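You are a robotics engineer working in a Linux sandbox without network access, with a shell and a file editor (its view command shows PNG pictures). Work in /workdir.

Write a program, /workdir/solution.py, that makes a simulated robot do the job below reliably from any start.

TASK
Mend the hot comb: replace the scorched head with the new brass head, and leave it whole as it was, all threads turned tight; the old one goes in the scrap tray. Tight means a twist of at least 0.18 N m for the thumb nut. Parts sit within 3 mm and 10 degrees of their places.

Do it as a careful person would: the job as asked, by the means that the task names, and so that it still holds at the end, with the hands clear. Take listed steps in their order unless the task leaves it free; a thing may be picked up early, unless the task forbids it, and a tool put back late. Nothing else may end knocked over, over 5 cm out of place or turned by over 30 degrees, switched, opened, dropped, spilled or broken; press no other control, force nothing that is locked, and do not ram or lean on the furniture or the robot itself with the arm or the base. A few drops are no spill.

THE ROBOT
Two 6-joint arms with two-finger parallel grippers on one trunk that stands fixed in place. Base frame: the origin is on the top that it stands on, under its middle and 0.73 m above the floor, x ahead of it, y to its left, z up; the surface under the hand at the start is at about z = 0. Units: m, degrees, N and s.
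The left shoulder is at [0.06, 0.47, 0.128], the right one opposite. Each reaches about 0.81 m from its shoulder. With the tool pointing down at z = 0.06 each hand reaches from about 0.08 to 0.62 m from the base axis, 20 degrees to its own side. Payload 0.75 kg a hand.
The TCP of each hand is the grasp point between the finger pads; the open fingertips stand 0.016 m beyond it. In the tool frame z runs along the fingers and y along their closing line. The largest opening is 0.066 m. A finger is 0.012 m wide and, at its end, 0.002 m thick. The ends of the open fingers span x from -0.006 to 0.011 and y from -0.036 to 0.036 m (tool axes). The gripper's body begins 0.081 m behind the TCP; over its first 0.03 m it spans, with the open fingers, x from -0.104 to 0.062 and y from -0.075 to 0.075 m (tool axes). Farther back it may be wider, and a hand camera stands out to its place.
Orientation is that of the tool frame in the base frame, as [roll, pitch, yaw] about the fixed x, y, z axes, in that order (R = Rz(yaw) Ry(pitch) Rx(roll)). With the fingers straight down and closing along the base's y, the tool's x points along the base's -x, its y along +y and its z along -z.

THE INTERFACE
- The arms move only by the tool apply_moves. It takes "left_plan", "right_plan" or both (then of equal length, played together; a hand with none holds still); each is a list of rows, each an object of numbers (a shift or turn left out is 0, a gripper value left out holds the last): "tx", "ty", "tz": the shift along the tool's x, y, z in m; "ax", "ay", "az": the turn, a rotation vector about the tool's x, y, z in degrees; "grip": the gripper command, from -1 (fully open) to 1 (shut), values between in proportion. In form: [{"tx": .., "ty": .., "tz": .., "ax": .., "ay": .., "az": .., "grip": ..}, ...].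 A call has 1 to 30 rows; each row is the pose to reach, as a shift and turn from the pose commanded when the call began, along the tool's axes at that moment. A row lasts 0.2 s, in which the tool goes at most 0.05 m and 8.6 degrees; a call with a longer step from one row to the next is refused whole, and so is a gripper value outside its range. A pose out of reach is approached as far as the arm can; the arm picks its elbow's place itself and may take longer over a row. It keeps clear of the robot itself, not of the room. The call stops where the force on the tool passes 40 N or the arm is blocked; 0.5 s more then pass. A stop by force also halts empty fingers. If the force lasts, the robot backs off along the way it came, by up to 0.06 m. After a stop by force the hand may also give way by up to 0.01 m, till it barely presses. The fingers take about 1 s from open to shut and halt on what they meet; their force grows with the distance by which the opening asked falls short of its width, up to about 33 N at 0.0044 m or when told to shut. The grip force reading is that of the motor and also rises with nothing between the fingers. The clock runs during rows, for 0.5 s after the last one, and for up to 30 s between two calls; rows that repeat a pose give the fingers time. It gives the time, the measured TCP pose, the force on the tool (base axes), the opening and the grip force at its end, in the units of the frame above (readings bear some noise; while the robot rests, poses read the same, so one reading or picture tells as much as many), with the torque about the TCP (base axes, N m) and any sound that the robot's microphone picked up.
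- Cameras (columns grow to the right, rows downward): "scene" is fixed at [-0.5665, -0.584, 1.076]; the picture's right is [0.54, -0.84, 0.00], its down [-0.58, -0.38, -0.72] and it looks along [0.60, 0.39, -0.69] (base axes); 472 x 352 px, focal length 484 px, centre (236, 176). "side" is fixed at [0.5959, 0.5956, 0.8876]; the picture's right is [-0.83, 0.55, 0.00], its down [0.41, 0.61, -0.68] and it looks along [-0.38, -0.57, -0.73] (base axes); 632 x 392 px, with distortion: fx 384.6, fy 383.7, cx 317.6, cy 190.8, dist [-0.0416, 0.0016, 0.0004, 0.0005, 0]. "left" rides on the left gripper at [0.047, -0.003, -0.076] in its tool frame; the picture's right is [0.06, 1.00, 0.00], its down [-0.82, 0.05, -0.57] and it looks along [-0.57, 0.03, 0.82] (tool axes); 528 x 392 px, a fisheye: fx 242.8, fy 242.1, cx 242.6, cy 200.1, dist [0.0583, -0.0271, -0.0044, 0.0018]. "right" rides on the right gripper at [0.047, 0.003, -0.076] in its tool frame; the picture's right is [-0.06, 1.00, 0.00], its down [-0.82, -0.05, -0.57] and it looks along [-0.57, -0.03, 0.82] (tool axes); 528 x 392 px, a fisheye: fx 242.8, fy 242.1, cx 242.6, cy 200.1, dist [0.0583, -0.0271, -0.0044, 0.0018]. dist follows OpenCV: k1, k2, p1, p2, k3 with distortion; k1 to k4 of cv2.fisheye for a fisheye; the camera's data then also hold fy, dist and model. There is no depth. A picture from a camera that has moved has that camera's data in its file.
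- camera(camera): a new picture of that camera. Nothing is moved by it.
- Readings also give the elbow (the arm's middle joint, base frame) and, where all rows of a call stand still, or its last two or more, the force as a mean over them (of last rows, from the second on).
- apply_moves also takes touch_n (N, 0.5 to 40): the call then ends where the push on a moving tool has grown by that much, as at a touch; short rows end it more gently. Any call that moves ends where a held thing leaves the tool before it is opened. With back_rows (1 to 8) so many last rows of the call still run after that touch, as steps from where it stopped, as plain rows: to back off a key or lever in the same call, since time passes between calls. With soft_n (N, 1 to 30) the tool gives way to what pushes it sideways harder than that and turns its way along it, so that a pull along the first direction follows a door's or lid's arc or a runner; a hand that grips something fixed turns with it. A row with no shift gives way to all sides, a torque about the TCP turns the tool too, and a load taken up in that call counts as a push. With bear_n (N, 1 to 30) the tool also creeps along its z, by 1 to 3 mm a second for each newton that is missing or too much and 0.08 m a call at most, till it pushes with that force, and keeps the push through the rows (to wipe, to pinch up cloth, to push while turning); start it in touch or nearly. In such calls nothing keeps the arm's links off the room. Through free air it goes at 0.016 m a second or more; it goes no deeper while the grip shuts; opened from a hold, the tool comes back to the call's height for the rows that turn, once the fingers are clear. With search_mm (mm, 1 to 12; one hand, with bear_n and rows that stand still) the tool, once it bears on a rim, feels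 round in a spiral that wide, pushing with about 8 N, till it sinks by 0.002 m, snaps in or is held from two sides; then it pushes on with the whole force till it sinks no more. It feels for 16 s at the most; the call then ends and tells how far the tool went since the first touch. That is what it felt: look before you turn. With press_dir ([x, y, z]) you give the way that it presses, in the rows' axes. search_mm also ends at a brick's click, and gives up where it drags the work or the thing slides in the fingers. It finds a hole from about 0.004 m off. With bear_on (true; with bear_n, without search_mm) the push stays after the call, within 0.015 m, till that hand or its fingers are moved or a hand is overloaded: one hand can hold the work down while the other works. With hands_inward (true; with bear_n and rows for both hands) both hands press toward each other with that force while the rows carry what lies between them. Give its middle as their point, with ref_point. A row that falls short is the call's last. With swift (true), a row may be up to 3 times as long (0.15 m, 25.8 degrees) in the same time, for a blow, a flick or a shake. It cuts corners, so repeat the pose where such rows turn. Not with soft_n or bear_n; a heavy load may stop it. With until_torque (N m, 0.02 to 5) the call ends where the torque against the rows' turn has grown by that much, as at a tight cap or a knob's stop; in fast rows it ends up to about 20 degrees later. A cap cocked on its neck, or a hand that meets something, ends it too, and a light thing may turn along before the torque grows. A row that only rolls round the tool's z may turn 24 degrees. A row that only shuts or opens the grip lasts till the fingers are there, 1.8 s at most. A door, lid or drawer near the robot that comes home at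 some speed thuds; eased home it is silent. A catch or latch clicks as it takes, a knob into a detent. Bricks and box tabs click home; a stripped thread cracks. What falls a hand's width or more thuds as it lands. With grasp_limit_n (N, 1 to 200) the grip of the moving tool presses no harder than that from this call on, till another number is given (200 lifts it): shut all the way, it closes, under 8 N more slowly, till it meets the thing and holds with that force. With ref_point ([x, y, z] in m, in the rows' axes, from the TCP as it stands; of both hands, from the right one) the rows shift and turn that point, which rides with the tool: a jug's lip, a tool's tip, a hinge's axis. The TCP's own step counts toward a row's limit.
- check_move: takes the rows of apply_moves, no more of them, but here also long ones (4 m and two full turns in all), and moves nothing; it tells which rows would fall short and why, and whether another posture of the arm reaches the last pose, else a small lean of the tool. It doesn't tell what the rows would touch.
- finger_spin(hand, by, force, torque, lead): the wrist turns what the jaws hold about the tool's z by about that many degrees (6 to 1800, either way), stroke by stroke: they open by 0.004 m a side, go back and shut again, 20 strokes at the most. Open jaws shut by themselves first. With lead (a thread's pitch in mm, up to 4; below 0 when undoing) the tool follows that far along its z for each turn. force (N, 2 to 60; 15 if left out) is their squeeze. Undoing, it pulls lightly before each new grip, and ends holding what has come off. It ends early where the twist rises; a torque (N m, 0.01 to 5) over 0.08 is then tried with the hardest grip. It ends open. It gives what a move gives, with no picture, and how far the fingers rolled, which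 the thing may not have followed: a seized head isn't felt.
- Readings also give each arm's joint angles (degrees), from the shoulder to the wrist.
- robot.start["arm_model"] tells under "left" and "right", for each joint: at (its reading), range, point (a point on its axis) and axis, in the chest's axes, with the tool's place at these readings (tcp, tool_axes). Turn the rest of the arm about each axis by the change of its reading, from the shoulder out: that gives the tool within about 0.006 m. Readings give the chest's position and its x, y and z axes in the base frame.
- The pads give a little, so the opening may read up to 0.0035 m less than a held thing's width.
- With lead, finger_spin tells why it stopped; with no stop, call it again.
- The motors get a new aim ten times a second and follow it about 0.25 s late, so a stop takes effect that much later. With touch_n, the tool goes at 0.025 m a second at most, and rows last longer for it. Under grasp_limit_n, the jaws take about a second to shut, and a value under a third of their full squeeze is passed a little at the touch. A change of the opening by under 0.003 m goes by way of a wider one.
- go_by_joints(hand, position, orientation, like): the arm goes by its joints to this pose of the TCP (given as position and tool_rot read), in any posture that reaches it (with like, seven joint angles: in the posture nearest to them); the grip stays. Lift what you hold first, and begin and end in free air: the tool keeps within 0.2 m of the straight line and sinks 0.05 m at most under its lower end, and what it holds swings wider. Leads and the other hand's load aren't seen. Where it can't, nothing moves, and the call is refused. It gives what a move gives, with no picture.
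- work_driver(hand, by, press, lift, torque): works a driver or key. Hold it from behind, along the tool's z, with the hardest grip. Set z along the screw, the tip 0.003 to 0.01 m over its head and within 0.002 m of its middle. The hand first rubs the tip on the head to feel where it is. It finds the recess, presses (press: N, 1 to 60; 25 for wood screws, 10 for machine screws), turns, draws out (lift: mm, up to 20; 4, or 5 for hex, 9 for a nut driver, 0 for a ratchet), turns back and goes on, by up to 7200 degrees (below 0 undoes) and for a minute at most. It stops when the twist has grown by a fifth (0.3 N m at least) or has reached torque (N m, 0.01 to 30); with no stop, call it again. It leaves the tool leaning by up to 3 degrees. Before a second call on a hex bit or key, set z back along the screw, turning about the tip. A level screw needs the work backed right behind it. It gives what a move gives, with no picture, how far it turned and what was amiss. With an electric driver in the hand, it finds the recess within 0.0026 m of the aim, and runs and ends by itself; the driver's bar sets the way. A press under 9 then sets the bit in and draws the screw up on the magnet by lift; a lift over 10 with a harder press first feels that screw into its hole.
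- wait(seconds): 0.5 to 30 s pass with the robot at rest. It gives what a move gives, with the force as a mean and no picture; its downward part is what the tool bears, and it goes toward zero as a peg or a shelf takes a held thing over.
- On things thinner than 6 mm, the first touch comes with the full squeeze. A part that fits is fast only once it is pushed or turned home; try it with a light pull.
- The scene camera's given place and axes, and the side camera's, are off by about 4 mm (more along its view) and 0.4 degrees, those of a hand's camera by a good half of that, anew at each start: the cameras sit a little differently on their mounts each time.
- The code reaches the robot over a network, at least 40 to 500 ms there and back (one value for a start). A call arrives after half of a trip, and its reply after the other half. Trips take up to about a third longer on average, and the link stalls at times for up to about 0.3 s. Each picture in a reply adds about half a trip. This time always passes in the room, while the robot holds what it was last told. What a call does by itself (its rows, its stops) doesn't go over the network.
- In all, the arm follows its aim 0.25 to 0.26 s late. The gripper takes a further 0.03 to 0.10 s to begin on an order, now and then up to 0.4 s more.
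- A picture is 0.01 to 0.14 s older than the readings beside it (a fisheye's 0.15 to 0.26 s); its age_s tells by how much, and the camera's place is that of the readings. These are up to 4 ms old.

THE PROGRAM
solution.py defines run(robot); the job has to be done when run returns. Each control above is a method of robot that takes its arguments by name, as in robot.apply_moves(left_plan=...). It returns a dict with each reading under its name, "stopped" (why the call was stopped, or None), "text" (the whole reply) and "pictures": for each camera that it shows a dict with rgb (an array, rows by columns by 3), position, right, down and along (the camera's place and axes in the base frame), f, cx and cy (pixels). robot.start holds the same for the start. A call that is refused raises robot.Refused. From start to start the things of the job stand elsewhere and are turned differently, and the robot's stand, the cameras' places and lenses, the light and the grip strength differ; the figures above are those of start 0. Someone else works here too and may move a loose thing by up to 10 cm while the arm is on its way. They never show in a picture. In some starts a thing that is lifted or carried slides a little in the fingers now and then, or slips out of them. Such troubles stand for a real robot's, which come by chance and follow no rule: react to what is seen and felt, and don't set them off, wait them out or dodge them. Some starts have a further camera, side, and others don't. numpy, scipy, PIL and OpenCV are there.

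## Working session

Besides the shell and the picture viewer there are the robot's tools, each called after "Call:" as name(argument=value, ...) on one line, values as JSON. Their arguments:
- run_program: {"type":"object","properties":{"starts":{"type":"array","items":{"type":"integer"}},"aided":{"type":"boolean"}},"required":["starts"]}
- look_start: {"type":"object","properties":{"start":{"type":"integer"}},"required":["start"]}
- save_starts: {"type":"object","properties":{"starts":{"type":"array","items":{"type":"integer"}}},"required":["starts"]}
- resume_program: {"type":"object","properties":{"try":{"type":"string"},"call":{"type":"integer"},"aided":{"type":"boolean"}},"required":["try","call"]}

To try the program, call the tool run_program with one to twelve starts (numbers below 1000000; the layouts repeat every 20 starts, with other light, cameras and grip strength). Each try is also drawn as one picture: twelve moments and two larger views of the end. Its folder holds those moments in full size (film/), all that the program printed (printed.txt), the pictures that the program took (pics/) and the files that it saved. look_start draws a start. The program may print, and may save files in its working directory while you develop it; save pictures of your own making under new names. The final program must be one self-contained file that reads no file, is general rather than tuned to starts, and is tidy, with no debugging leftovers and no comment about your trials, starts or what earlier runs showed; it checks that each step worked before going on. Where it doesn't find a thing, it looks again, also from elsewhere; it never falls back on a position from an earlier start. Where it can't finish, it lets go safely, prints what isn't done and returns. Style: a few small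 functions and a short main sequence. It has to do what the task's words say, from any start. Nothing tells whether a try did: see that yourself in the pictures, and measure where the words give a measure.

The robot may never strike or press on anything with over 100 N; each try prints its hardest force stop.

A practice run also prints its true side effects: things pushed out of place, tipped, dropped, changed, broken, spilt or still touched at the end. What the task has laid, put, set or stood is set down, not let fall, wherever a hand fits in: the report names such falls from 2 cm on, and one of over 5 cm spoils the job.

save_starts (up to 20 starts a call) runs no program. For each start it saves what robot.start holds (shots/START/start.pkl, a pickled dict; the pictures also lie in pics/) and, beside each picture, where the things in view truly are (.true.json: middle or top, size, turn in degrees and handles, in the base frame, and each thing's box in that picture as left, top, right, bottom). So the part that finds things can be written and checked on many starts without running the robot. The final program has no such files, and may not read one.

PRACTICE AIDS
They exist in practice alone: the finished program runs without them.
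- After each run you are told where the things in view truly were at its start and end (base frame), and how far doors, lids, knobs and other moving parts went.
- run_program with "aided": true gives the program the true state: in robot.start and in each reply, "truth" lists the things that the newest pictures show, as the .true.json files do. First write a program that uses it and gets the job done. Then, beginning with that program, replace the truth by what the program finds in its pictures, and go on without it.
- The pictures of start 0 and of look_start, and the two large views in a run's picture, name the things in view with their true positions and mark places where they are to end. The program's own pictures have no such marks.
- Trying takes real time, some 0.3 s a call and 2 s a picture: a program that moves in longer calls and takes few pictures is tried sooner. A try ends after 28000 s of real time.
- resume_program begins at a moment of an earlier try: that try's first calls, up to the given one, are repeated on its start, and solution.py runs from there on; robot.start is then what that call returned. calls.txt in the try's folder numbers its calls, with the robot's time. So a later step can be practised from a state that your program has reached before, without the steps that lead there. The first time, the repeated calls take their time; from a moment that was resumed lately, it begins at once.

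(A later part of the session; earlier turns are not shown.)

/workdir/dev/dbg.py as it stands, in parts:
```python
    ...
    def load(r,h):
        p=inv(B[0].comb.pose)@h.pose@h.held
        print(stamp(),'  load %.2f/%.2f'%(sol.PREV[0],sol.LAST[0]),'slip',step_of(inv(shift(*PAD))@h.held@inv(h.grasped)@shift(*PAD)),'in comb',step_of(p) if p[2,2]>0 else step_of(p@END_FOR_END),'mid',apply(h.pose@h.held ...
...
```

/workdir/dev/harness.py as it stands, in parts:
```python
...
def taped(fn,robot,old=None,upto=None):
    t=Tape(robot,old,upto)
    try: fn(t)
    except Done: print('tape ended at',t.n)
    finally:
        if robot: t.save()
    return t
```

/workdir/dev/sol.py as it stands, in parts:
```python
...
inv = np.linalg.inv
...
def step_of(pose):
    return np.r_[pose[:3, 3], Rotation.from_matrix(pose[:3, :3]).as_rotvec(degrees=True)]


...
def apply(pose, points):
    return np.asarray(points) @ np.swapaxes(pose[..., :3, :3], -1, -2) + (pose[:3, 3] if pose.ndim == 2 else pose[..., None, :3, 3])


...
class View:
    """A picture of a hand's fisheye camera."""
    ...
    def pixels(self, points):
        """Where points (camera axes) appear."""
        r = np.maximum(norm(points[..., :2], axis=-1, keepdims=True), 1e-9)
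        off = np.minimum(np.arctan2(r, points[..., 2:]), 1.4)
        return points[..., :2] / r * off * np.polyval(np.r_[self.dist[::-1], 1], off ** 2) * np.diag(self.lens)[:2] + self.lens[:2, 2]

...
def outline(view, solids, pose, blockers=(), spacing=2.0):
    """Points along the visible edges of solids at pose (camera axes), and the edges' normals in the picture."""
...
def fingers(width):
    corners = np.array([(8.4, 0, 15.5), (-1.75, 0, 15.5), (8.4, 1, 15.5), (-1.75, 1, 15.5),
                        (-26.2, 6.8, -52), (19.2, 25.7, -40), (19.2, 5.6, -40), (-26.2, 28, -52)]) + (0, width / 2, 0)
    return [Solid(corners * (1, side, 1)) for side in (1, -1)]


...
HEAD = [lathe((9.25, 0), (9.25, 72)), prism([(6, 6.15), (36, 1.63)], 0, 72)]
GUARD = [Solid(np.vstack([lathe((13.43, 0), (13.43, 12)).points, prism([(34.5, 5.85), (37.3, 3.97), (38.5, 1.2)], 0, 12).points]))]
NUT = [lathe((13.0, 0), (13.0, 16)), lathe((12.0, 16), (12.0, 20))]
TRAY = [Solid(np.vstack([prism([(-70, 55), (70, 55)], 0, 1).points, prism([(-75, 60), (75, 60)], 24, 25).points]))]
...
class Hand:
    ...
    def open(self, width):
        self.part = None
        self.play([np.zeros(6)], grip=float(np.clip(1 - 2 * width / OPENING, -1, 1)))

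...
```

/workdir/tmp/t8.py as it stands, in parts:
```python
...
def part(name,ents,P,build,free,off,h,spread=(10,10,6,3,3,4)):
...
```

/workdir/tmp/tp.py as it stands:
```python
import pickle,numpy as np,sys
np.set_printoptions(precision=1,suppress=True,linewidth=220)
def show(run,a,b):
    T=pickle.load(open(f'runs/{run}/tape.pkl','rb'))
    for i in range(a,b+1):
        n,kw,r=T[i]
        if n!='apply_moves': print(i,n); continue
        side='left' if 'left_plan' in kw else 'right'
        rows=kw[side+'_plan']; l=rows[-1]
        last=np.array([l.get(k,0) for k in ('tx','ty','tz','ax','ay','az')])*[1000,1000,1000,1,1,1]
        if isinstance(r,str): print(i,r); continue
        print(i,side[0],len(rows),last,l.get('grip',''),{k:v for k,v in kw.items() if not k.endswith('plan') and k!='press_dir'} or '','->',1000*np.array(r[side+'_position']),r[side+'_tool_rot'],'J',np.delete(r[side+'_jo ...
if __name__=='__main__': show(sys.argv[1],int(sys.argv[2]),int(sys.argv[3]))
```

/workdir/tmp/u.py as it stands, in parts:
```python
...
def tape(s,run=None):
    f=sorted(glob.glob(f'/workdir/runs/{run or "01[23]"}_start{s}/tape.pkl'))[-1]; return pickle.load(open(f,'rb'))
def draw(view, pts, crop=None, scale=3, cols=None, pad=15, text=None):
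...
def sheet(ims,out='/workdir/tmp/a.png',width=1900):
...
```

Call:
run_program(starts=[60,61,62,69,72,76,79,63], aided=true)

```text
start 60: the program ran to its end; ended at 716 s after 426 calls; force stops 0; side effects: none; picture: runs/018_start60/film.png
truly, at the start (base frame, m): brass head middle [0.076, -0.257, 0.007], turned -7.0 degrees; heat guard middle [0.173, -0.027, 0.213], turned -100.0 degrees; thumb nut middle [0.175, -0.015, 0.229], turned -100.0 degrees; scorched head middle [0.173, -0.028, 0.171], turned -100.0 degrees; scrap top [0.23, 0.23, 0.004], turned -100.0 degrees; black hair swatch middle [0.191, 0.41, 0.009], turned 176.0 degrees; leaflet middle [0.422, 0.185, 0.133], turned -105.0 degrees; scrap tray middle [0.23, 0.23, 0.013], turned -100.0 degrees
truly, at the end (base frame, m): brass head middle [0.172, -0.028, 0.171], turned -101.0 degrees; heat guard middle [0.173, -0.027, 0.213], turned -100.0 degrees; thumb nut middle [0.175, -0.015, 0.229], turned 76.0 degrees; scorched head middle [0.233, 0.231, 0.04], turned -101.0 degrees; scrap top [0.23, 0.23, 0.004], turned -100.0 degrees; black hair swatch middle [0.191, 0.41, 0.009], turned 176.0 degrees; leaflet middle [0.422, 0.185, 0.133], turned -105.0 degrees; scrap tray middle [0.23, 0.23, 0.013], turned -100.0 degrees
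The comb is mended.

start 61: the program ran to its end; ended at 392 s after 180 calls; force stops 0; side effects: hc worn is still touched; picture: runs/018_start61/film.png
truly, at the start (base frame, m): brass head middle [0.174, 0.033, 0.036], turned 121.0 degrees; heat guard middle [0.138, -0.063, 0.213], turned -100.0 degrees; thumb nut middle [0.14, -0.05, 0.229], turned -100.0 degrees; scorched head middle [0.138, -0.063, 0.171], turned -100.0 degrees; scrap top [0.195, 0.194, 0.004], turned -100.0 degrees; black hair swatch middle [0.156, 0.374, 0.009], turned 176.0 degrees; leaflet middle [0.429, 0.19, 0.133], turned -82.0 degrees; scrap tray middle [0.195, 0.194, 0.013], turned -100.0 degrees; peg block middle [0.106, -0.237, 0.017], turned -100.0 degrees
truly, at the end (base frame, m): brass head middle [0.174, 0.033, 0.036], turned 121.0 degrees; heat guard middle [0.03, 0.224, 0.006], turned -15.0 degrees; thumb nut middle [0.228, -0.274, 0.01], turned 129.0 degrees; scorched head middle [0.137, -0.063, 0.242], turned -99.0 degrees; scrap top [0.195, 0.194, 0.004], turned -100.0 degrees; peg block middle [0.106, -0.237, 0.017], turned -100.0 degrees; scrap tray middle [0.195, 0.194, 0.013], turned -100.0 degrees; leaflet middle [0.429, 0.19, 0.133], turned -82.0 degrees
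[150] MISHAP ('the scorched head has shifted in the fingers',)
[152] MISHAP ('the scorched head has shifted in the fingers',)
[154] MISHAP ('the scorched head has shifted in the fingers',)
[156] MISHAP ('the scorched head has shifted in the fingers',)
[158] MISHAP ('the scorched head has shifted in the fingers',)
[160] MISHAP ('the scorched head has shifted in the fingers',)
[162] MISHAP ('the scorched head has shifted in the fingers',)
[164] MISHAP ('the scorched head has shifted in the fingers',)
[166] MISHAP ('the scorched head has shifted in the fingers',)
[168] MISHAP ('the scorched head has shifted in the fingers',)
[170] MISHAP ('the scorched head has shifted in the fingers',)
[172] MISHAP ('the scorched head has shifted in the fingers',)
[174] MISHAP ('the scorched head has shifted in the fingers',)
[176] MISHAP ('the scorched head has shifted in the fingers',)
[178] MISHAP ('the scorched head has shifted in the fingers',)
[180] MISHAP ('the scorched head has shifted in the fingers',)
Not done: put the scorched head in the tray; fit the brass head; fit the heat guard; fit and tighten the thumb nut

start 62: the program ran to its end; ended at 593 s after 351 calls; force stops 0; side effects: none; picture: runs/018_start62/film.png
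truly, at the start (base frame, m): brass head middle [0.082, -0.077, 0.036], turned -106.0 degrees; heat guard middle [0.138, -0.133, 0.213], turned -100.0 degrees; thumb nut middle [0.14, -0.121, 0.229], turned -100.0 degrees; scorched head middle [0.138, -0.134, 0.171], turned -100.0 degrees; scrap top [0.195, 0.124, 0.004], turned -100.0 degrees; black hair swatch middle [0.156, 0.304, 0.009], turned 176.0 degrees; peg block middle [0.106, -0.307, 0.017], turned -100.0 degrees; leaflet middle [0.443, 0.12, 0.133], turned -112.0 degrees
truly, at the end (base frame, m): brass head middle [0.138, -0.134, 0.171], turned -100.0 degrees; heat guard middle [0.138, -0.132, 0.213], turned -101.0 degrees; thumb nut middle [0.14, -0.121, 0.229], turned -135.0 degrees; scorched head middle [0.197, 0.128, 0.04], turned -56.0 degrees; scrap top [0.195, 0.124, 0.004], turned -100.0 degrees; black hair swatch middle [0.156, 0.304, 0.009], turned 176.0 degrees; peg block middle [0.106, -0.307, 0.017], turned -100.0 degrees; leaflet middle [0.443, 0.12, 0.133], turned -112.0 degrees
The comb is mended.

start 69: the program ran to its end; ended at 348 s after 220 calls; force stops 0; side effects: hc head is still touched; picture: runs/018_start69/film.png
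truly, at the start (base frame, m): brass head middle [0.482, -0.144, 0.007], turned -129.0 degrees; heat guard middle [0.314, 0.043, 0.213], turned -100.0 degrees; thumb nut middle [0.317, 0.056, 0.229], turned -100.0 degrees; scorched head middle [0.314, 0.043, 0.171], turned -100.0 degrees; scrap top [0.372, 0.3, 0.004], turned -100.0 degrees; scrap tray middle [0.372, 0.3, 0.013], turned -100.0 degrees; leaflet middle [0.574, 0.263, 0.133], turned -93.0 degrees
truly, at the end (base frame, m): brass head middle [0.156, -0.191, 0.058], turned 26.0 degrees; heat guard middle [0.101, 0.134, 0.006], turned -149.0 degrees; thumb nut middle [0.169, 0.23, 0.01], turned 169.0 degrees; scorched head middle [0.375, 0.303, 0.04], turned 6.0 degrees; scrap top [0.371, 0.3, 0.004], turned -100.0 degrees; peg block middle [0.396, -0.078, 0.017], turned -126.0 degrees; scrap tray middle [0.371, 0.3, 0.013], turned -100.0 degrees; leaflet middle [0.574, 0.263, 0.133], turned -93.0 degrees
[189] MISHAP ('stopped in row 2 (right hand): the held thing left the tool; the commanded pose is now the measured one',)
[192] MISHAP ('the brass head has shifted in the fingers',)
[194] MISHAP ('the brass head has shifted in the fingers',)
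[196] MISHAP ('the brass head has shifted in the fingers',)
[198] MISHAP ('the brass head has shifted in the fingers',)
[200] MISHAP ('the brass head has shifted in the fingers',)
[202] MISHAP ('the brass head has shifted in the fingers',)
[204] MISHAP ('the brass head has shifted in the fingers',)
[206] MISHAP ('the brass head has shifted in the fingers',)
[208] MISHAP ('the brass head has shifted in the fingers',)
[210] MISHAP ('the brass head has shifted in the fingers',)
[212] MISHAP ('the brass head has shifted in the fingers',)
[214] MISHAP ('the brass head has shifted in the fingers',)
[216] MISHAP ('the brass head has shifted in the fingers',)
[218] MISHAP ('the brass head has shifted in the fingers',)
[220] MISHAP ('the brass head has shifted in the fingers',)
Not done: fit the brass head; fit the heat guard; fit and tighten the thumb nut

start 72: the program ran to its end; ended at 608 s after 349 calls; force stops 0; side effects: none; picture: runs/018_start72/film.png
truly, at the start (base frame, m): brass head middle [0.05, -0.312, 0.036], turned 168.0 degrees; heat guard middle [0.173, -0.098, 0.213], turned -100.0 degrees; thumb nut middle [0.175, -0.085, 0.229], turned -100.0 degrees; scorched head middle [0.173, -0.099, 0.171], turned -100.0 degrees; scrap top [0.23, 0.159, 0.004], turned -100.0 degrees; black hair swatch middle [0.191, 0.339, 0.009], turned 176.0 degrees; peg block middle [0.141, -0.272, 0.017], turned -100.0 degrees; leaflet middle [0.456, 0.168, 0.133], turned -101.0 degrees
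truly, at the end (base frame, m): brass head middle [0.173, -0.098, 0.171], turned -99.0 degrees; heat guard middle [0.173, -0.097, 0.213], turned -101.0 degrees; thumb nut middle [0.175, -0.085, 0.229], turned 29.0 degrees; scorched head middle [0.225, 0.159, 0.04], turned -24.0 degrees; scrap top [0.23, 0.159, 0.004], turned -100.0 degrees; black hair swatch middle [0.191, 0.339, 0.009], turned 176.0 degrees; peg block middle [0.141, -0.272, 0.017], turned -100.0 degrees; leaflet middle [0.456, 0.168, 0.133], turned -101.0 degrees
The comb is mended.

start 76: the program ran to its end; ended at 675 s after 388 calls; force stops 0; side effects: none; picture: runs/018_start76/film.png
truly, at the start (base frame, m): brass head middle [0.126, -0.01, 0.023], turned -119.0 degrees; heat guard middle [0.208, 0.008, 0.213], turned -100.0 degrees; thumb nut middle [0.211, 0.021, 0.229], turned -100.0 degrees; scorched head middle [0.208, 0.007, 0.171], turned -100.0 degrees; scrap top [0.265, 0.265, 0.004], turned -100.0 degrees; leaflet middle [0.487, 0.251, 0.133], turned -107.0 degrees; scrap tray middle [0.265, 0.265, 0.013], turned -100.0 degrees; black hair swatch middle [0.227, 0.445, 0.009], turned 176.0 degrees
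truly, at the end (base frame, m): brass head middle [0.208, 0.008, 0.171], turned -101.0 degrees; heat guard middle [0.208, 0.009, 0.213], turned -101.0 degrees; thumb nut middle [0.211, 0.021, 0.229], turned 160.0 degrees; scorched head middle [0.265, 0.263, 0.04], turned -100.0 degrees; scrap top [0.265, 0.265, 0.004], turned -100.0 degrees; leaflet middle [0.487, 0.251, 0.133], turned -107.0 degrees; scrap tray middle [0.265, 0.265, 0.013], turned -100.0 degrees; black hair swatch middle [0.227, 0.445, 0.009], turned 176.0 degrees
The comb is mended.

start 79: the program ran to its end; ended at 671 s after 405 calls; force stops 0; side effects: none; picture: runs/018_start79/film.png
truly, at the start (base frame, m): brass head middle [0.138, -0.131, 0.007], turned 40.0 degrees; heat guard middle [0.314, -0.098, 0.213], turned -100.0 degrees; thumb nut middle [0.317, -0.085, 0.229], turned -100.0 degrees; scorched head middle [0.314, -0.099, 0.171], turned -100.0 degrees; scrap top [0.372, 0.159, 0.004], turned -100.0 degrees; black hair swatch middle [0.333, 0.339, 0.009], turned 176.0 degrees; peg block middle [0.211, -0.236, 0.017], turned -72.0 degrees; scrap tray middle [0.372, 0.159, 0.013], turned -100.0 degrees
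truly, at the end (base frame, m): brass head middle [0.314, -0.099, 0.171], turned -101.0 degrees; heat guard middle [0.315, -0.097, 0.213], turned -101.0 degrees; thumb nut middle [0.317, -0.085, 0.229], turned -103.0 degrees; scorched head middle [0.371, 0.156, 0.04], turned -85.0 degrees; scrap top [0.372, 0.159, 0.004], turned -100.0 degrees; black hair swatch middle [0.333, 0.339, 0.009], turned 176.0 degrees; peg block middle [0.211, -0.236, 0.017], turned -72.0 degrees
The comb is mended.

start 63: the program ran to its end; ended at 233 s after 119 calls; force stops 0; side effects: hc nut is still touched; picture: runs/018_start63/film.png
truly, at the start (base frame, m): brass head middle [0.212, 0.109, 0.036], turned 168.0 degrees; heat guard middle [0.138, 0.079, 0.213], turned -100.0 degrees; thumb nut middle [0.14, 0.091, 0.229], turned -100.0 degrees; scorched head middle [0.138, 0.078, 0.171], turned -100.0 degrees; scrap top [0.194, 0.336, 0.004], turned -100.0 degrees; leaflet middle [0.363, 0.337, 0.133], turned -90.0 degrees; scrap tray middle [0.194, 0.336, 0.013], turned -100.0 degrees; black hair swatch middle [0.156, 0.516, 0.009], turned 176.0 degrees
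truly, at the end (base frame, m): brass head middle [0.212, 0.109, 0.036], turned 168.0 degrees; heat guard middle [0.138, 0.079, 0.213], turned -100.0 degrees; thumb nut middle [0.138, 0.092, 0.264], turned -116.0 degrees; scorched head middle [0.137, 0.078, 0.171], turned -100.0 degrees; scrap top [0.194, 0.336, 0.004], turned -100.0 degrees; peg block middle [0.106, -0.095, 0.017], turned -100.0 degrees; scrap tray middle [0.194, 0.336, 0.013], turned -100.0 degrees; leaflet middle [0.363, 0.337, 0.133], turned -90.0 degrees
[89] MISHAP ('the thumb nut has shifted in the fingers',)
[91] MISHAP ('the thumb nut has shifted in the fingers',)
[93] MISHAP ('the thumb nut has shifted in the fingers',)
[95] MISHAP ('the thumb nut has shifted in the fingers',)
[97] MISHAP ('the thumb nut has shifted in the fingers',)
[99] MISHAP ('the thumb nut has shifted in the fingers',)
[101] MISHAP ('the thumb nut has shifted in the fingers',)
[103] MISHAP ('the thumb nut has shifted in the fingers',)
[105] MISHAP ('the thumb nut has shifted in the fingers',)
[107] MISHAP ('the thumb nut has shifted in the fingers',)
[109] MISHAP ('the thumb nut has shifted in the fingers',)
[111] MISHAP ('the thumb nut has shifted in the fingers',)
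[113] MISHAP ('the thumb nut has shifted in the fingers',)
[115] MISHAP ('the thumb nut has shifted in the fingers',)
[117] MISHAP ('the thumb nut has shifted in the fingers',)
[119] MISHAP ('the thumb nut has shifted in the fingers',)
Not done: take off the thumb nut; take off the heat guard; put the scorched head in the tray; fit the brass head; fit the heat guard; fit and tighten the thumb
```

```bash
cd /workdir; grep -v -E '  (roll) ' runs/018_start61/log.txt | cut -c1-240 | awk -F'[][]' '$2>=132 && $2<=152'; echo;  grep -v -E '  (roll) ' runs/018_start69/log.txt | cut -c1-240 | awk -F'[][]' '$2>=166 && $2<=193'; echo; grep -v -E '  (roll) ' runs/018_start63/log.txt | cut -c1-240 | awk -F'[][]' '$2>=73 && $2<=91'; python - <<'E'
import pickle,numpy as np,cv2
ims=[]
for s,ii in ((61,(144,150)),(69,(183,192)),(63,(81,89))):
    T=pickle.load(open(f'runs/018_start{s}/tape.pkl','rb'))
    col=[]
    for i in ii:
        while T[i][0]!='camera': i-=1
        p=list(T[i][2]['pictures'].values())[0]; im=np.asarray(p['rgb'])[20:380,50:440]
        col.append(cv2.resize(im,None,fx=1.5,fy=1.5,interpolation=cv2.INTER_CUBIC))
    ims.append(np.vstack(col))
cv2.imwrite('tmp/a.png',np.hstack(ims)[...,::-1])
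E
```

```text
[135]   see heat guard 0.72 |x| 0.9 at [ 10.6 229.8   0. ] yaw -14.0 dhand [ 2.1 -0.3  1.2 -0.  -0.2  1.3]
     opt 8.2[135] PLAN scorched head left w 18.5 pick [133.6 -45.8 167.6] lean 40 hd -100 goal [176.6 197.    3.9] lean 40 hd -25 direct
[139]   see comb 0.62 |x| 0.7 at [133.5 -49.6   0.1] yaw -100.2 dhand [ 0.1 -0.2 -0.7 -0.   0.  -0. ]
[142]   see comb 0.62 |x| 1.3 at [133.4 -49.5   0. ] yaw -100.2 dhand [ 0.4 -0.4 -0.3  0.  -0.  -0.1]
[146]   approach [ 0.5 -0.1 -0.1  0.2  0.1  0.2]  t 352.6 p [133.4 -45.3 167.4] w 43.0 F [-1.3, 6.3, 0.0] M [0.09, -0.05, -0.03]  
[147]   shut ()  t 354.2 p [133.3 -45.7 167.2] w 17.7 F [-1.7, 10.8, 0.4] M [-0.3, -0.01, 0.11]  
[150] MISHAP ('the scorched head has shifted in the fingers',)
[151]   shut ()  t 361.7 p [133.9 -45.7 281.8] w 17.7 F [0.5, -1.1, -5.3] M [-0.2, 0.02, 0.05]  
[152] MISHAP ('the scorched head has shifted in the fingers',)

[168]   see brass head 0.63 |x| 1.8 at [ 510.9 -165.1    9.2] yaw -127.1 dhand [-6.9 -2.6 -5.1 -0.7  2.2 -0.3]
[171]   see brass head 0.64 |x| 1.1 at [ 510.9 -164.9    9.2] yaw -126.8 dhand [ 0.7 -0.   0.  -0.2 -0.1 -0.1]
[179]   approach [-3.1 -1.1 -5.4 -1.9 -1.2  1.6]  t 315.2 p [ 477.9 -158.1   18.2] w 64.0 F [5.4, -9.4, 16.0] M [0.02, -0.02, 0.05]  
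[180]   shut ()  t 316.9 p [ 462.3 -131.4   17.6] w 43.9 F [10.2, 2.5, 13.1] M [-0.25, 0.06, 0.23]  
[183]   load 0.42/0.43 slip [ 1.1  0.1 -0.4 -0.  -0.7  1.1] in comb [153.9 236.5  27.4  89.7 -13.1 -25.7] mid [ 466.2 -141.9   25.9] truth [ 452 -115   25] y-129.0 t91
[186]   load 0.47/0.47 slip [ 0.9  0.1 -0.1 -0.1 -0.8  0.8] in comb [252.6 -60.4  38.2   1.2   0.9  42.1] mid [ 198.  -200.4   72.9] truth [ 184 -178   57] y-54.0 t7
[189] MISHAP ('stopped in row 2 (right hand): the held thing left the tool; the commanded pose is now the measured one',)
[190]   shut ()  t 332.2 p [ 187.2 -205.6   20.1] w 9.1 F [-1.6, 1.4, -1.2] M [-0.04, 0.02, -0.1]  
[192] MISHAP ('the brass head has shifted in the fingers',)
[193]   shut ()  t 334.6 p [ 187.3 -207.6   40.1] w 9.1 F [-0.1, 2.6, -7.2] M [0.01, 0.02, 0.13]  

[76]   on rod thumb nut 223.8575820127737 col 0.88 truth [140  91 235] y-114.0 t0
     opt 4.5[76] PLAN thumb nut left w 26.0 pick [133.7  98.6 245.2] lean 30 hd -70 goal [ 10. 290.   0.] lean 30 hd 150 direct
[78]   see comb 0.67 |x| 1.2 at [135.1  97.6   0.1] yaw -100.4 dhand [-0.8 -0.8 -0.7 -0.1  0.1  0. ]
[81]   see comb 0.66 |x| 1.3 at [135.1  97.5   0.1] yaw -100.3 dhand [-0.2 -0.2  0.2  0.  -0.   0. ]
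[85]   approach [ 0.1  1.4  0.4 -0.5 -0.3 -0.3]  t 202.4 p [134.9  98.8 244.8] w 49.9 F [0.6, -1.2, 4.6] M [0.24, 0.09, 0.05]  
[86]   shut ()  t 203.8 p [135.4  98.5 244.8] w 25.8 F [-0.6, -1.4, 4.7] M [0.21, 0.06, 0.04]  
[89] MISHAP ('the thumb nut has shifted in the fingers',)
[90]   shut ()  t 208.7 p [133.9  99.7 272.1] w 25.8 F [-0.4, 4.4, -4.4] M [-0.15, -0.09, -0.05]  
[91] MISHAP ('the thumb nut has shifted in the fingers',)
```

View /workdir/tmp/a.png

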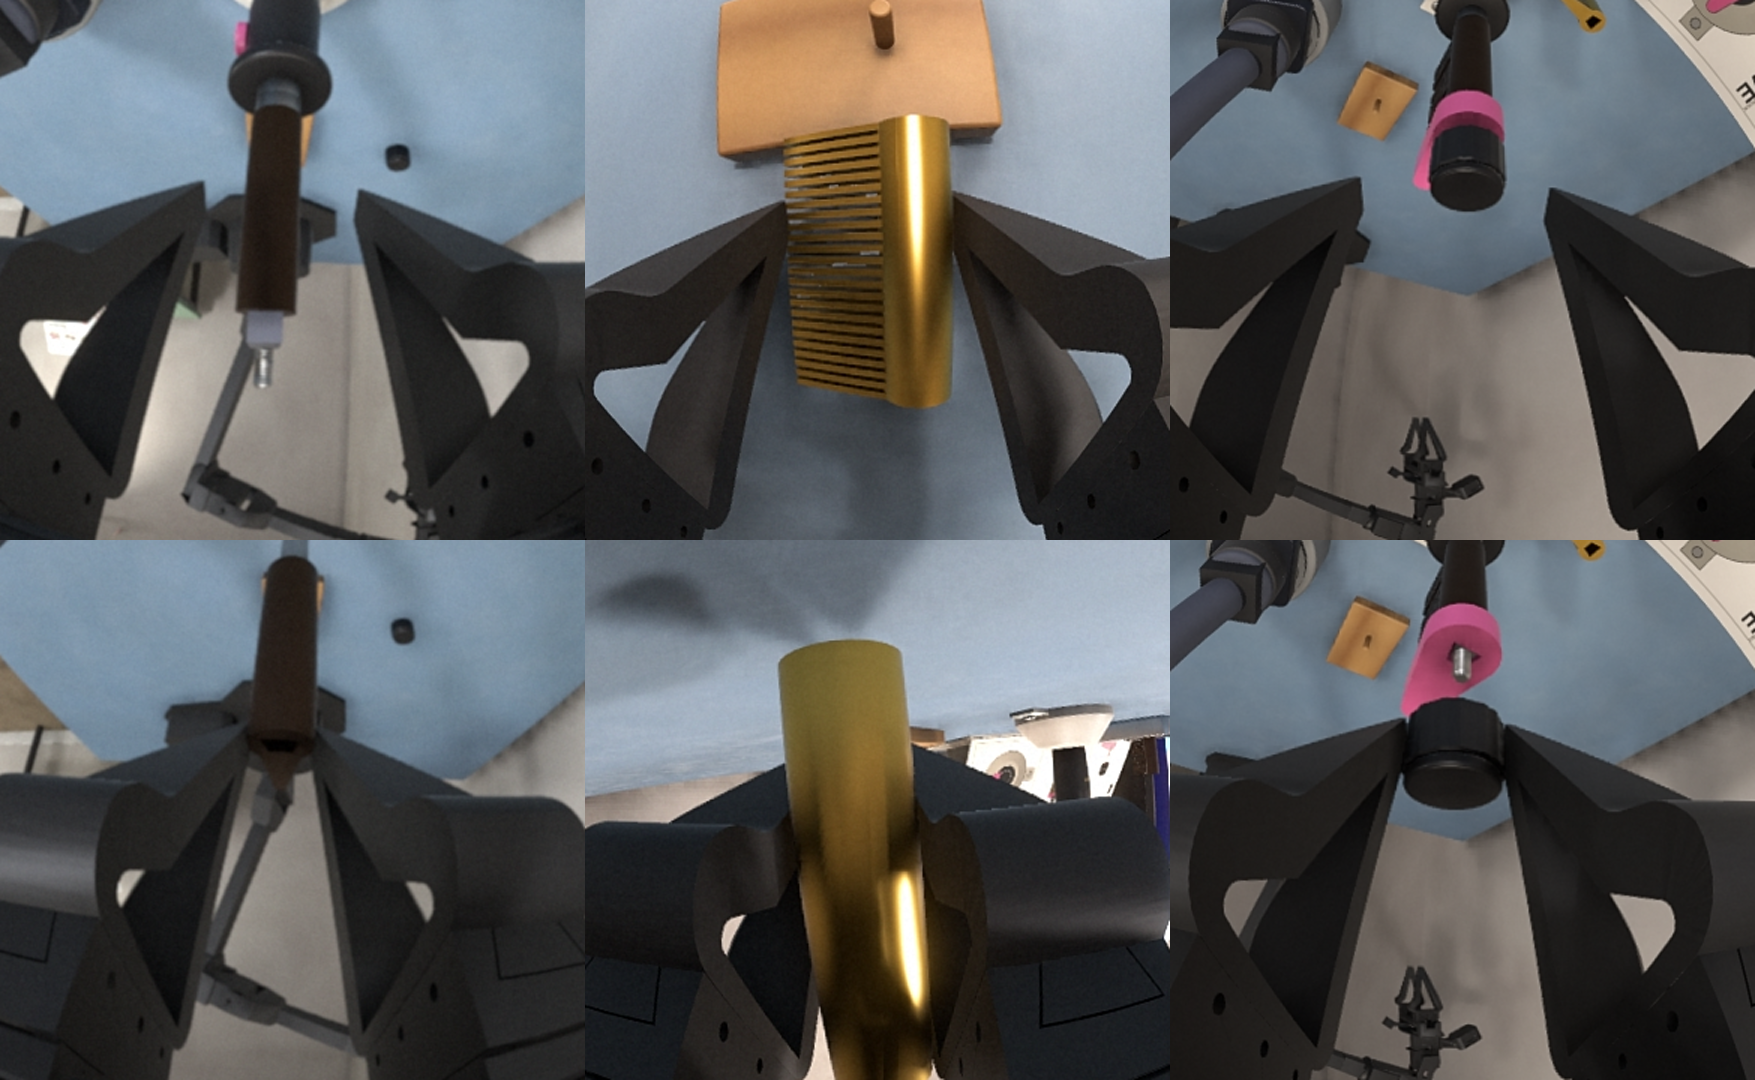

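```bash
cd /workdir; python tmp/tp.py 018_start61 146 151; head -3 runs/018_start69/log.txt; grep PLAN runs/018_start69/log.txt | cut -c1-260; python tmp/tp.py 018_start69 166 184; python - <<'E'
import pickle,numpy as np,cv2
ims=[]
T=pickle.load(open(f'runs/018_start69/tape.pkl','rb'))
for i in (168,171,186):
    p=list(T[i][2]['pictures'].values())[0]; im=np.asarray(p['rgb'])[20:380,50:440]
    ims.append(cv2.resize(im,None,fx=1.5,fy=1.5,interpolation=cv2.INTER_CUBIC))
    print([t for t in T[i][2]['truth'] if t['name'] in('brass head','peg block')])
cv2.imwrite('tmp/a.png',np.hstack(ims)[...,::-1])
E
```

```text
146 l 2 [ 0.6 -0.   2.5  0.   0.1 -0.2]   -> [137.1 -50.9 172.2] [178.3, 41.1, 78.8] J [ 76.1  11.1  96.   24.8  36.7 -39.7] F [-1.3, 6.3, 0.0] w 0.043 
147 l 1 [0. 0. 0. 0. 0. 0.] 1.0  -> [136.9 -51.3 172. ] [178.2, 41.0, 78.7] J [ 76.2  11.2  95.9  24.7  36.7 -39.6] F [-1.7, 10.8, 0.4] w 0.0177 
148 l 5 [-13.    0.4 -15.    0.   -0.   -0. ]   -> [136.8 -51.1 180. ] [178.7, 39.9, 78.9] J [ 76.2  11.2  93.8  22.9  39.7 -37.5] F [-0.4, 1.0, -7.9] w 0.0177 
149 l 12 [-69.1   1.5 -82.9   0.   -0.1  -0.2]   -> [137.3 -51.4 284.5] [179.2, 39.8, 79.3] J [ 76.    9.5  76.   17.4  58.4 -28.7] F [1.2, -1.9, -6.4] w 0.0177 
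150 camera
151 l 1 [0. 0. 0. 0. 0. 0.] 1.0  -> [137.2 -51.1 285.6] [179.2, 39.9, 79.3] J [ 76.    9.4  75.9  17.4  58.4 -28.7] F [0.5, -1.1, -5.3] w 0.0177 
[22] find comb 8 True [297.3  46.    0. ] [297.3  46.   14.7] truth [317  56 229] y-100.0 t0
[22] find brass head 8 True [ 507.9 -170.     9.3] [ 471.8 -157.1    6.5] truth [ 482 -144    7] y-129.0 t90
[22] find scrap tray 8 True [365.6 290.9  -0. ] [365.6 290.9  12.5] truth [372 300  13] y-100.0 t0
     opt 4.9[83] PLAN thumb nut left w 26.0 pick [302.9  49.8 244.9] lean 30 hd -72 goal [160. 230.   0.] lean 30 hd -120 direct
     opt 5.2[108] PLAN heat guard left w 26.5 pick [304.3  49.7 226.8] lean 30 hd -102 goal [100. 140.   0.] lean 30 hd -150 direct
     opt 7.7[134] PLAN scorched head left w 18.5 pick [305.   51.5 167.7] lean 40 hd -102 goal [351.9 291.9   3.9] lean 40 hd 4 direct
     opt inf     opt inf     opt 43.6     opt inf     opt 14.9     opt inf     opt inf[163] PLAN brass head right w 44.8 pick [ 470.2 -154.6   15.1] lean -30 hd -39 goal [ 190. -190.   72.] lean 60 hd 18 DETOUR
166 r 16 [-151.5  135.6   78.8  -11.5   11.    18. ]   -> [ 448.9 -338.   247.6] [170.8, -12.8, 162.7] J [ 11.8  14.5  68.6  14.7 103.2  32.8] F [-8.1, -2.2, -2.7] w 0.066 
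167 r 16 [-30.9 155.9 187.2  -2.3  17.3  23. ]   -> [ 502.7 -158.6   85.5] [177.6, -32.4, 139.9] J [24.4 51.  42.1 30.5 98.4 66.6] F [-14.3, -6.4, -1.3] w 0.066 
168 camera
169 r 1 [0. 0. 0. 0. 0. 0.] -1.0  -> [ 502.8 -158.5   85.5] [177.5, -32.4, 139.9] J [24.4 51.  42.1 30.5 98.4 66.6] F [-13.8, -6.0, 0.4] w 0.066 
170 r 4 [-5.8  0.5 37.9  0.8  0.4 -1.8]   -> [ 494.3 -146.    53.9] [176.8, -32.6, 142.1] J [25.9 52.  46.4 30.6 93.5 63.4] F [0.0, 0.3, 1.7] w 0.066 
171 camera
172 r 3 [-1.9 -2.8 23.4  0.2  0.4  0.3]   -> [ 485.5 -143.9   26.4] [177.3, -33.2, 141.7] J [26.4 52.  52.1 31.1 89.  61.3] F [12.5, 5.0, 4.2] w 0.0658 
173 r 2 [ 5.4  1.7  2.1 -0.1 -0.2 -0. ]   -> [ 485.4 -143.7   26.4] [177.3, -33.2, 141.5] J [26.4 51.9 52.2 31.1 88.9 61.4] F [12.6, 2.6, 4.4] w 0.0655 
174 r 2 [ 4.9  1.2  5.5 -0.  -0.2 -0.1]   -> [ 484.7 -143.1   26.3] [177.3, -33.0, 140.9] J [26.5 51.5 53.  31.1 88.1 61.8] F [12.0, 0.3, 6.6] w 0.0653 
175 r 2 [ 4.   0.8  7.4  0.3 -0.  -0.6]   -> [ 484.4 -142.8   26. ] [176.9, -32.6, 140.6] J [26.6 50.8 54.1 30.9 87.  61.9] F [9.8, -3.2, 8.3] w 0.065 
176 r 2 [3.  0.6 5.4 0.  0.  0.1]   -> [ 484.3 -142.7   25.8] [176.7, -32.3, 140.5] J [26.6 50.5 54.7 30.9 86.4 61.9] F [8.9, -5.1, 10.7] w 0.0645 
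177 r 2 [3.  0.6 5.2 0.  0.  0.1]   -> [ 484.1 -142.6   25.6] [176.5, -32.1, 140.3] J [26.7 50.1 55.4 30.9 85.7 61.9] F [7.3, -7.2, 12.7] w 0.0645 
178 r 2 [3.  0.7 4.9 0.  0.  0. ]   -> [ 484.  -142.4   25.5] [176.3, -32.0, 140.0] J [26.7 49.8 56.1 30.9 85.  62. ] F [6.1, -8.6, 15.0] w 0.0642 
179 r 2 [2.8 0.6 4.7 0.  0.  0. ]   -> [ 483.9 -141.9   25.6] [176.3, -31.9, 139.6] J [26.8 49.6 56.4 30.9 84.6 62.3] F [5.4, -9.4, 16.0] w 0.064 
180 r 1 [0. 0. 0. 0. 0. 0.] 1.0  -> [ 467.  -114.5   25.2] [175.5, -32.1, 142.1] J [30.1 49.6 56.4 31.6 83.5 62.8] F [10.2, 2.5, 13.1] w 0.0439 
181 r 5 [ 11.1   1.1 -17.    0.1   0.1  -0.2]   -> [ 454.1 -110.    29.5] [178.0, -32.7, 142.3] J [31.3 49.6 55.9 31.3 86.1 64.1] F [-7.3, -4.4, -2.0] w 0.0439 
182 r 4 [ 14.7   0.4 -22.3   0.1   0.1  -0.2]   -> [ 452.3 -111.    43.4] [179.1, -33.1, 141.8] J [31.2 48.9 54.5 31.2 88.7 65.6] F [0.6, 0.7, -5.8] w 0.0439 
183 camera
184 r 16 [ 114.7 -115.8   20.3   13.3  -50.5    4.2]   -> [ 297.5 -134.2   92.9] [-167.4, 18.0, 142.7] J [ 62.   24.2  85.1 -15.2  86.7 104.3] F [5.1, 9.4, -2.4] w 0.0439 
[{'name': 'brass head', 'centre': [0.482, -0.144, 0.007], 'size': [0.045, 0.018, 0.072], 'yaw': -129.0, 'tilt': 90, 'foot_top_z': [-0.007, 0.02]}, {'name': 'peg block', 'centre': [0.397, -0.078, 0.017], 'size': [0.09, 0.06, 0.034], 'yaw': -126.0, 'tilt': 0, 'foot_top_z': [0.0, 0.034]}]
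[{'name': 'brass head', 'centre': [0.482, -0.144, 0.007], 'size': [0.045, 0.018, 0.072], 'yaw': -129.0, 'tilt': 90, 'foot_top_z': [-0.007, 0.02]}, {'name': 'peg block', 'centre': [0.397, -0.078, 0.017], 'size': [0.09, 0.06, 0.034], 'yaw': -126.0, 'tilt': 0, 'foot_top_z': [0.0, 0.034]}]
[{'name': 'brass head', 'centre': [0.184, -0.178, 0.057], 'size': [0.045, 0.018, 0.072], 'yaw': -54.0, 'tilt': 7, 'foot_top_z': [0.019, 0.096]}, {'name': 'peg block', 'centre': [0.396, -0.078, 0.017], 'size': [0.09, 0.06, 0.034], 'yaw': -126.0, 'tilt': 0, 'foot_top_z': [0.0, 0.034]}]
```

View /workdir/tmp/a.png

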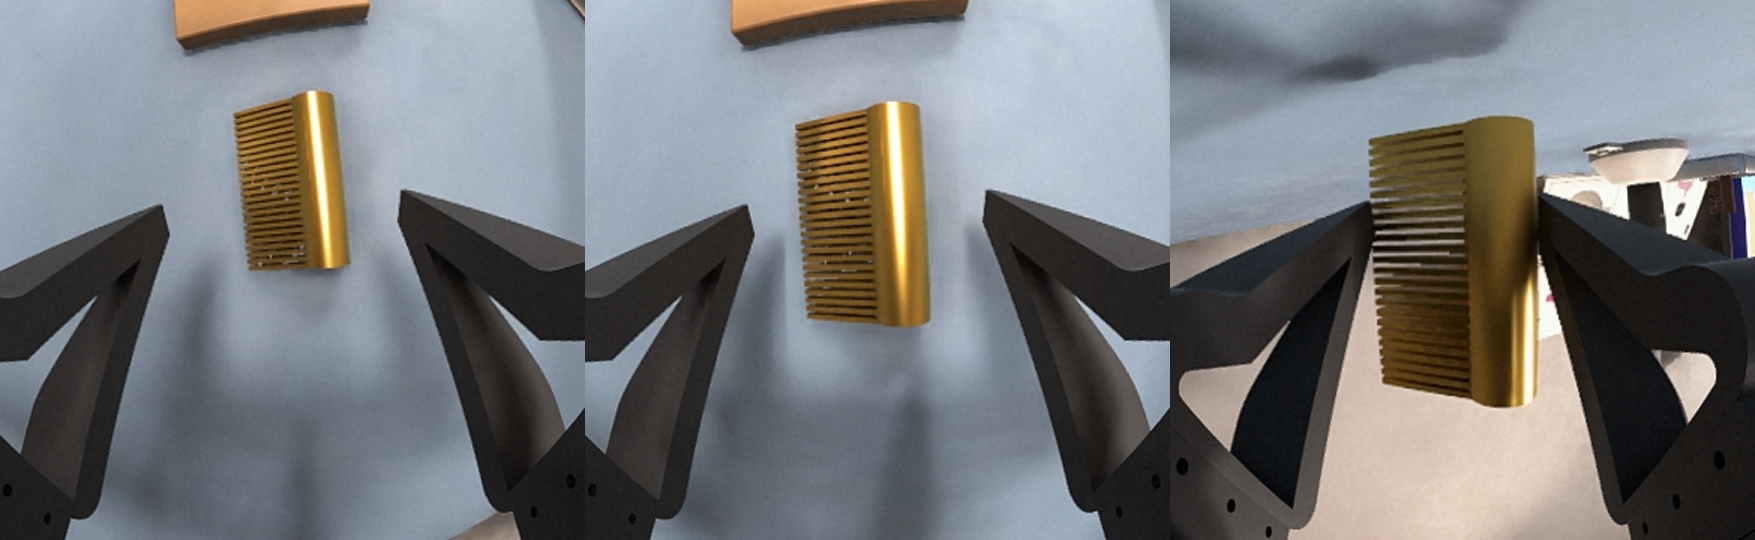

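```bash
cd /workdir; cat > tmp/grab.py <<'E'
# python tmp/grab.py TAG START...  replays with the frozen code and saves, for each picture, plain data of the view + beliefs
import sys,pickle,io,contextlib,glob
tag=sys.argv[1]; sys.path.insert(0,f'/workdir/old/{tag}')
import sol, harness, numpy as np
from sol import inv
for s in sys.argv[2:]:
    rec=[]; T=[]; B=[]
    def wrap(obj,name,fn):
        f=getattr(obj,name); f=getattr(f,'orig',f)
        def g(*a,**k): return fn(f,*a,**k)
        g.orig=f; setattr(obj,name,g)
    def init(f,b,r): f(b,r); B.append(b)
    wrap(sol.Bench,'__init__',init)
    def load(f,h):
        e=dict(kind='load',part=h.part.name,grasped=h.grasped,held0=h.held,side=h.side,mount=h.mount,given=h.given_mount,grasp=h.part.grasps[h.grasp],stack={p.name:z for p,z in B[0].stack.items()})
        try: return f(h)
        finally:
            e.update(n=T[0].n,held=h.held,pose=h.pose,width=h.width,comb=B[0].comb.pose,truth=dict(T[0].truth)); rec.append(e)
    wrap(sol.Hand,'look_past_load',load)
    def conf(f,b,view,thing):
        th=b.comb if thing in b.stack else thing; before=inv(view.pose)@th.pose
        r=f(b,view,thing); h=view.hand
        rec.append(dict(kind='see',n=T[0].n,thing=th.name,before=before,after=inv(view.pose)@th.pose,cam=view.pose,ok=r,side=h.side,mount=h.mount,given=h.given_mount,width=view.width,held=h.held if h.part else None,part=h.part and h.part.name,stack={p.name:z for p,z in b.stack.items()},truth=dict(T[0].truth)))
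        return r
    wrap(sol.Bench,'confirm',conf)
    def main(t): T.append(t); sol.run(t)
    run=glob.glob(f'/workdir/runs/{tag}_start{s}')[0]
    with contextlib.redirect_stdout(io.StringIO()): harness.taped(main,None,run+'/tape.pkl')
    for e in rec: e['pic']=list(T[0].tape[e['n']][2]['pictures'].values())[0]; e['start']=int(s)
    pickle.dump(rec,open(run+'/rec.pkl','wb')); print(s,len(rec),T[0].n)
E
mkdir -p old/017; cp old/sol_017.py old/017/sol.py; cp dev/harness.py old/017/
(python tmp/grab.py 018 69 61 63 60 62 & python tmp/grab.py 018 72 76 79; python tmp/grab.py 017 45 46 50; wait)
cat >> tmp/u.py <<'E'
from types import SimpleNamespace as NS
SOL={'brass head':HEAD,'scorched head':HEAD,'heat guard':GUARD,'thumb nut':NUT,'scrap tray':TRAY}
def recs(pat='*'):
    return [e for f in sorted(glob.glob(f'/workdir/runs/{pat}/rec.pkl')) for e in pickle.load(open(f,'rb'))]
def view_of(e):
    cam=e['cam'] if 'cam' in e else e['pose']@e['mount']
    h=NS(given_mount=e['given'],mount=e['mount'],width=e['width'],part=None,corrected=lambda r:cam@inv(e['mount']))
    return View(h,e['pic'])
def wire(v,solids,pose,bl=None):
    return v.pixels(apply(pose,outline(v,solids,pose,v.blockers if bl is None else bl,3)[0]))
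E
python - <<'E'
import sys; sys.path.insert(0,'/workdir/tmp')
from u import *
R=recs('018_start69'); ims=[]
for e in R:
    if e['n'] in (168,171,183,186):
        v=view_of(e); pose=e['after'] if e['kind']=='see' else inv(e['mount'])@e['held']
        ims.append(draw(v,[wire(v,HEAD,pose),wire(v,fingers(v.width),inv(e['mount']),[])],(130,40,360,330),3.2))
        print(step_of(inv(e['given'])@e['mount']))
sheet(ims,width=1500)
E
```

```text
72 88 349
76 87 388
79 100 405
69 40 220
61 32 180
63 22 119
60 98 426
62 94 351
45 97 383
46 91 391
50 140 508
[ 3.41  0.76  1.22  0.01 -0.01  0.02]
[ 3.41  0.76  1.22  0.01 -0.01  0.02]
[ 3.41  0.76  1.22  0.01 -0.01  0.02]
[ 3.41  0.76  1.22  0.01 -0.01  0.02]
```

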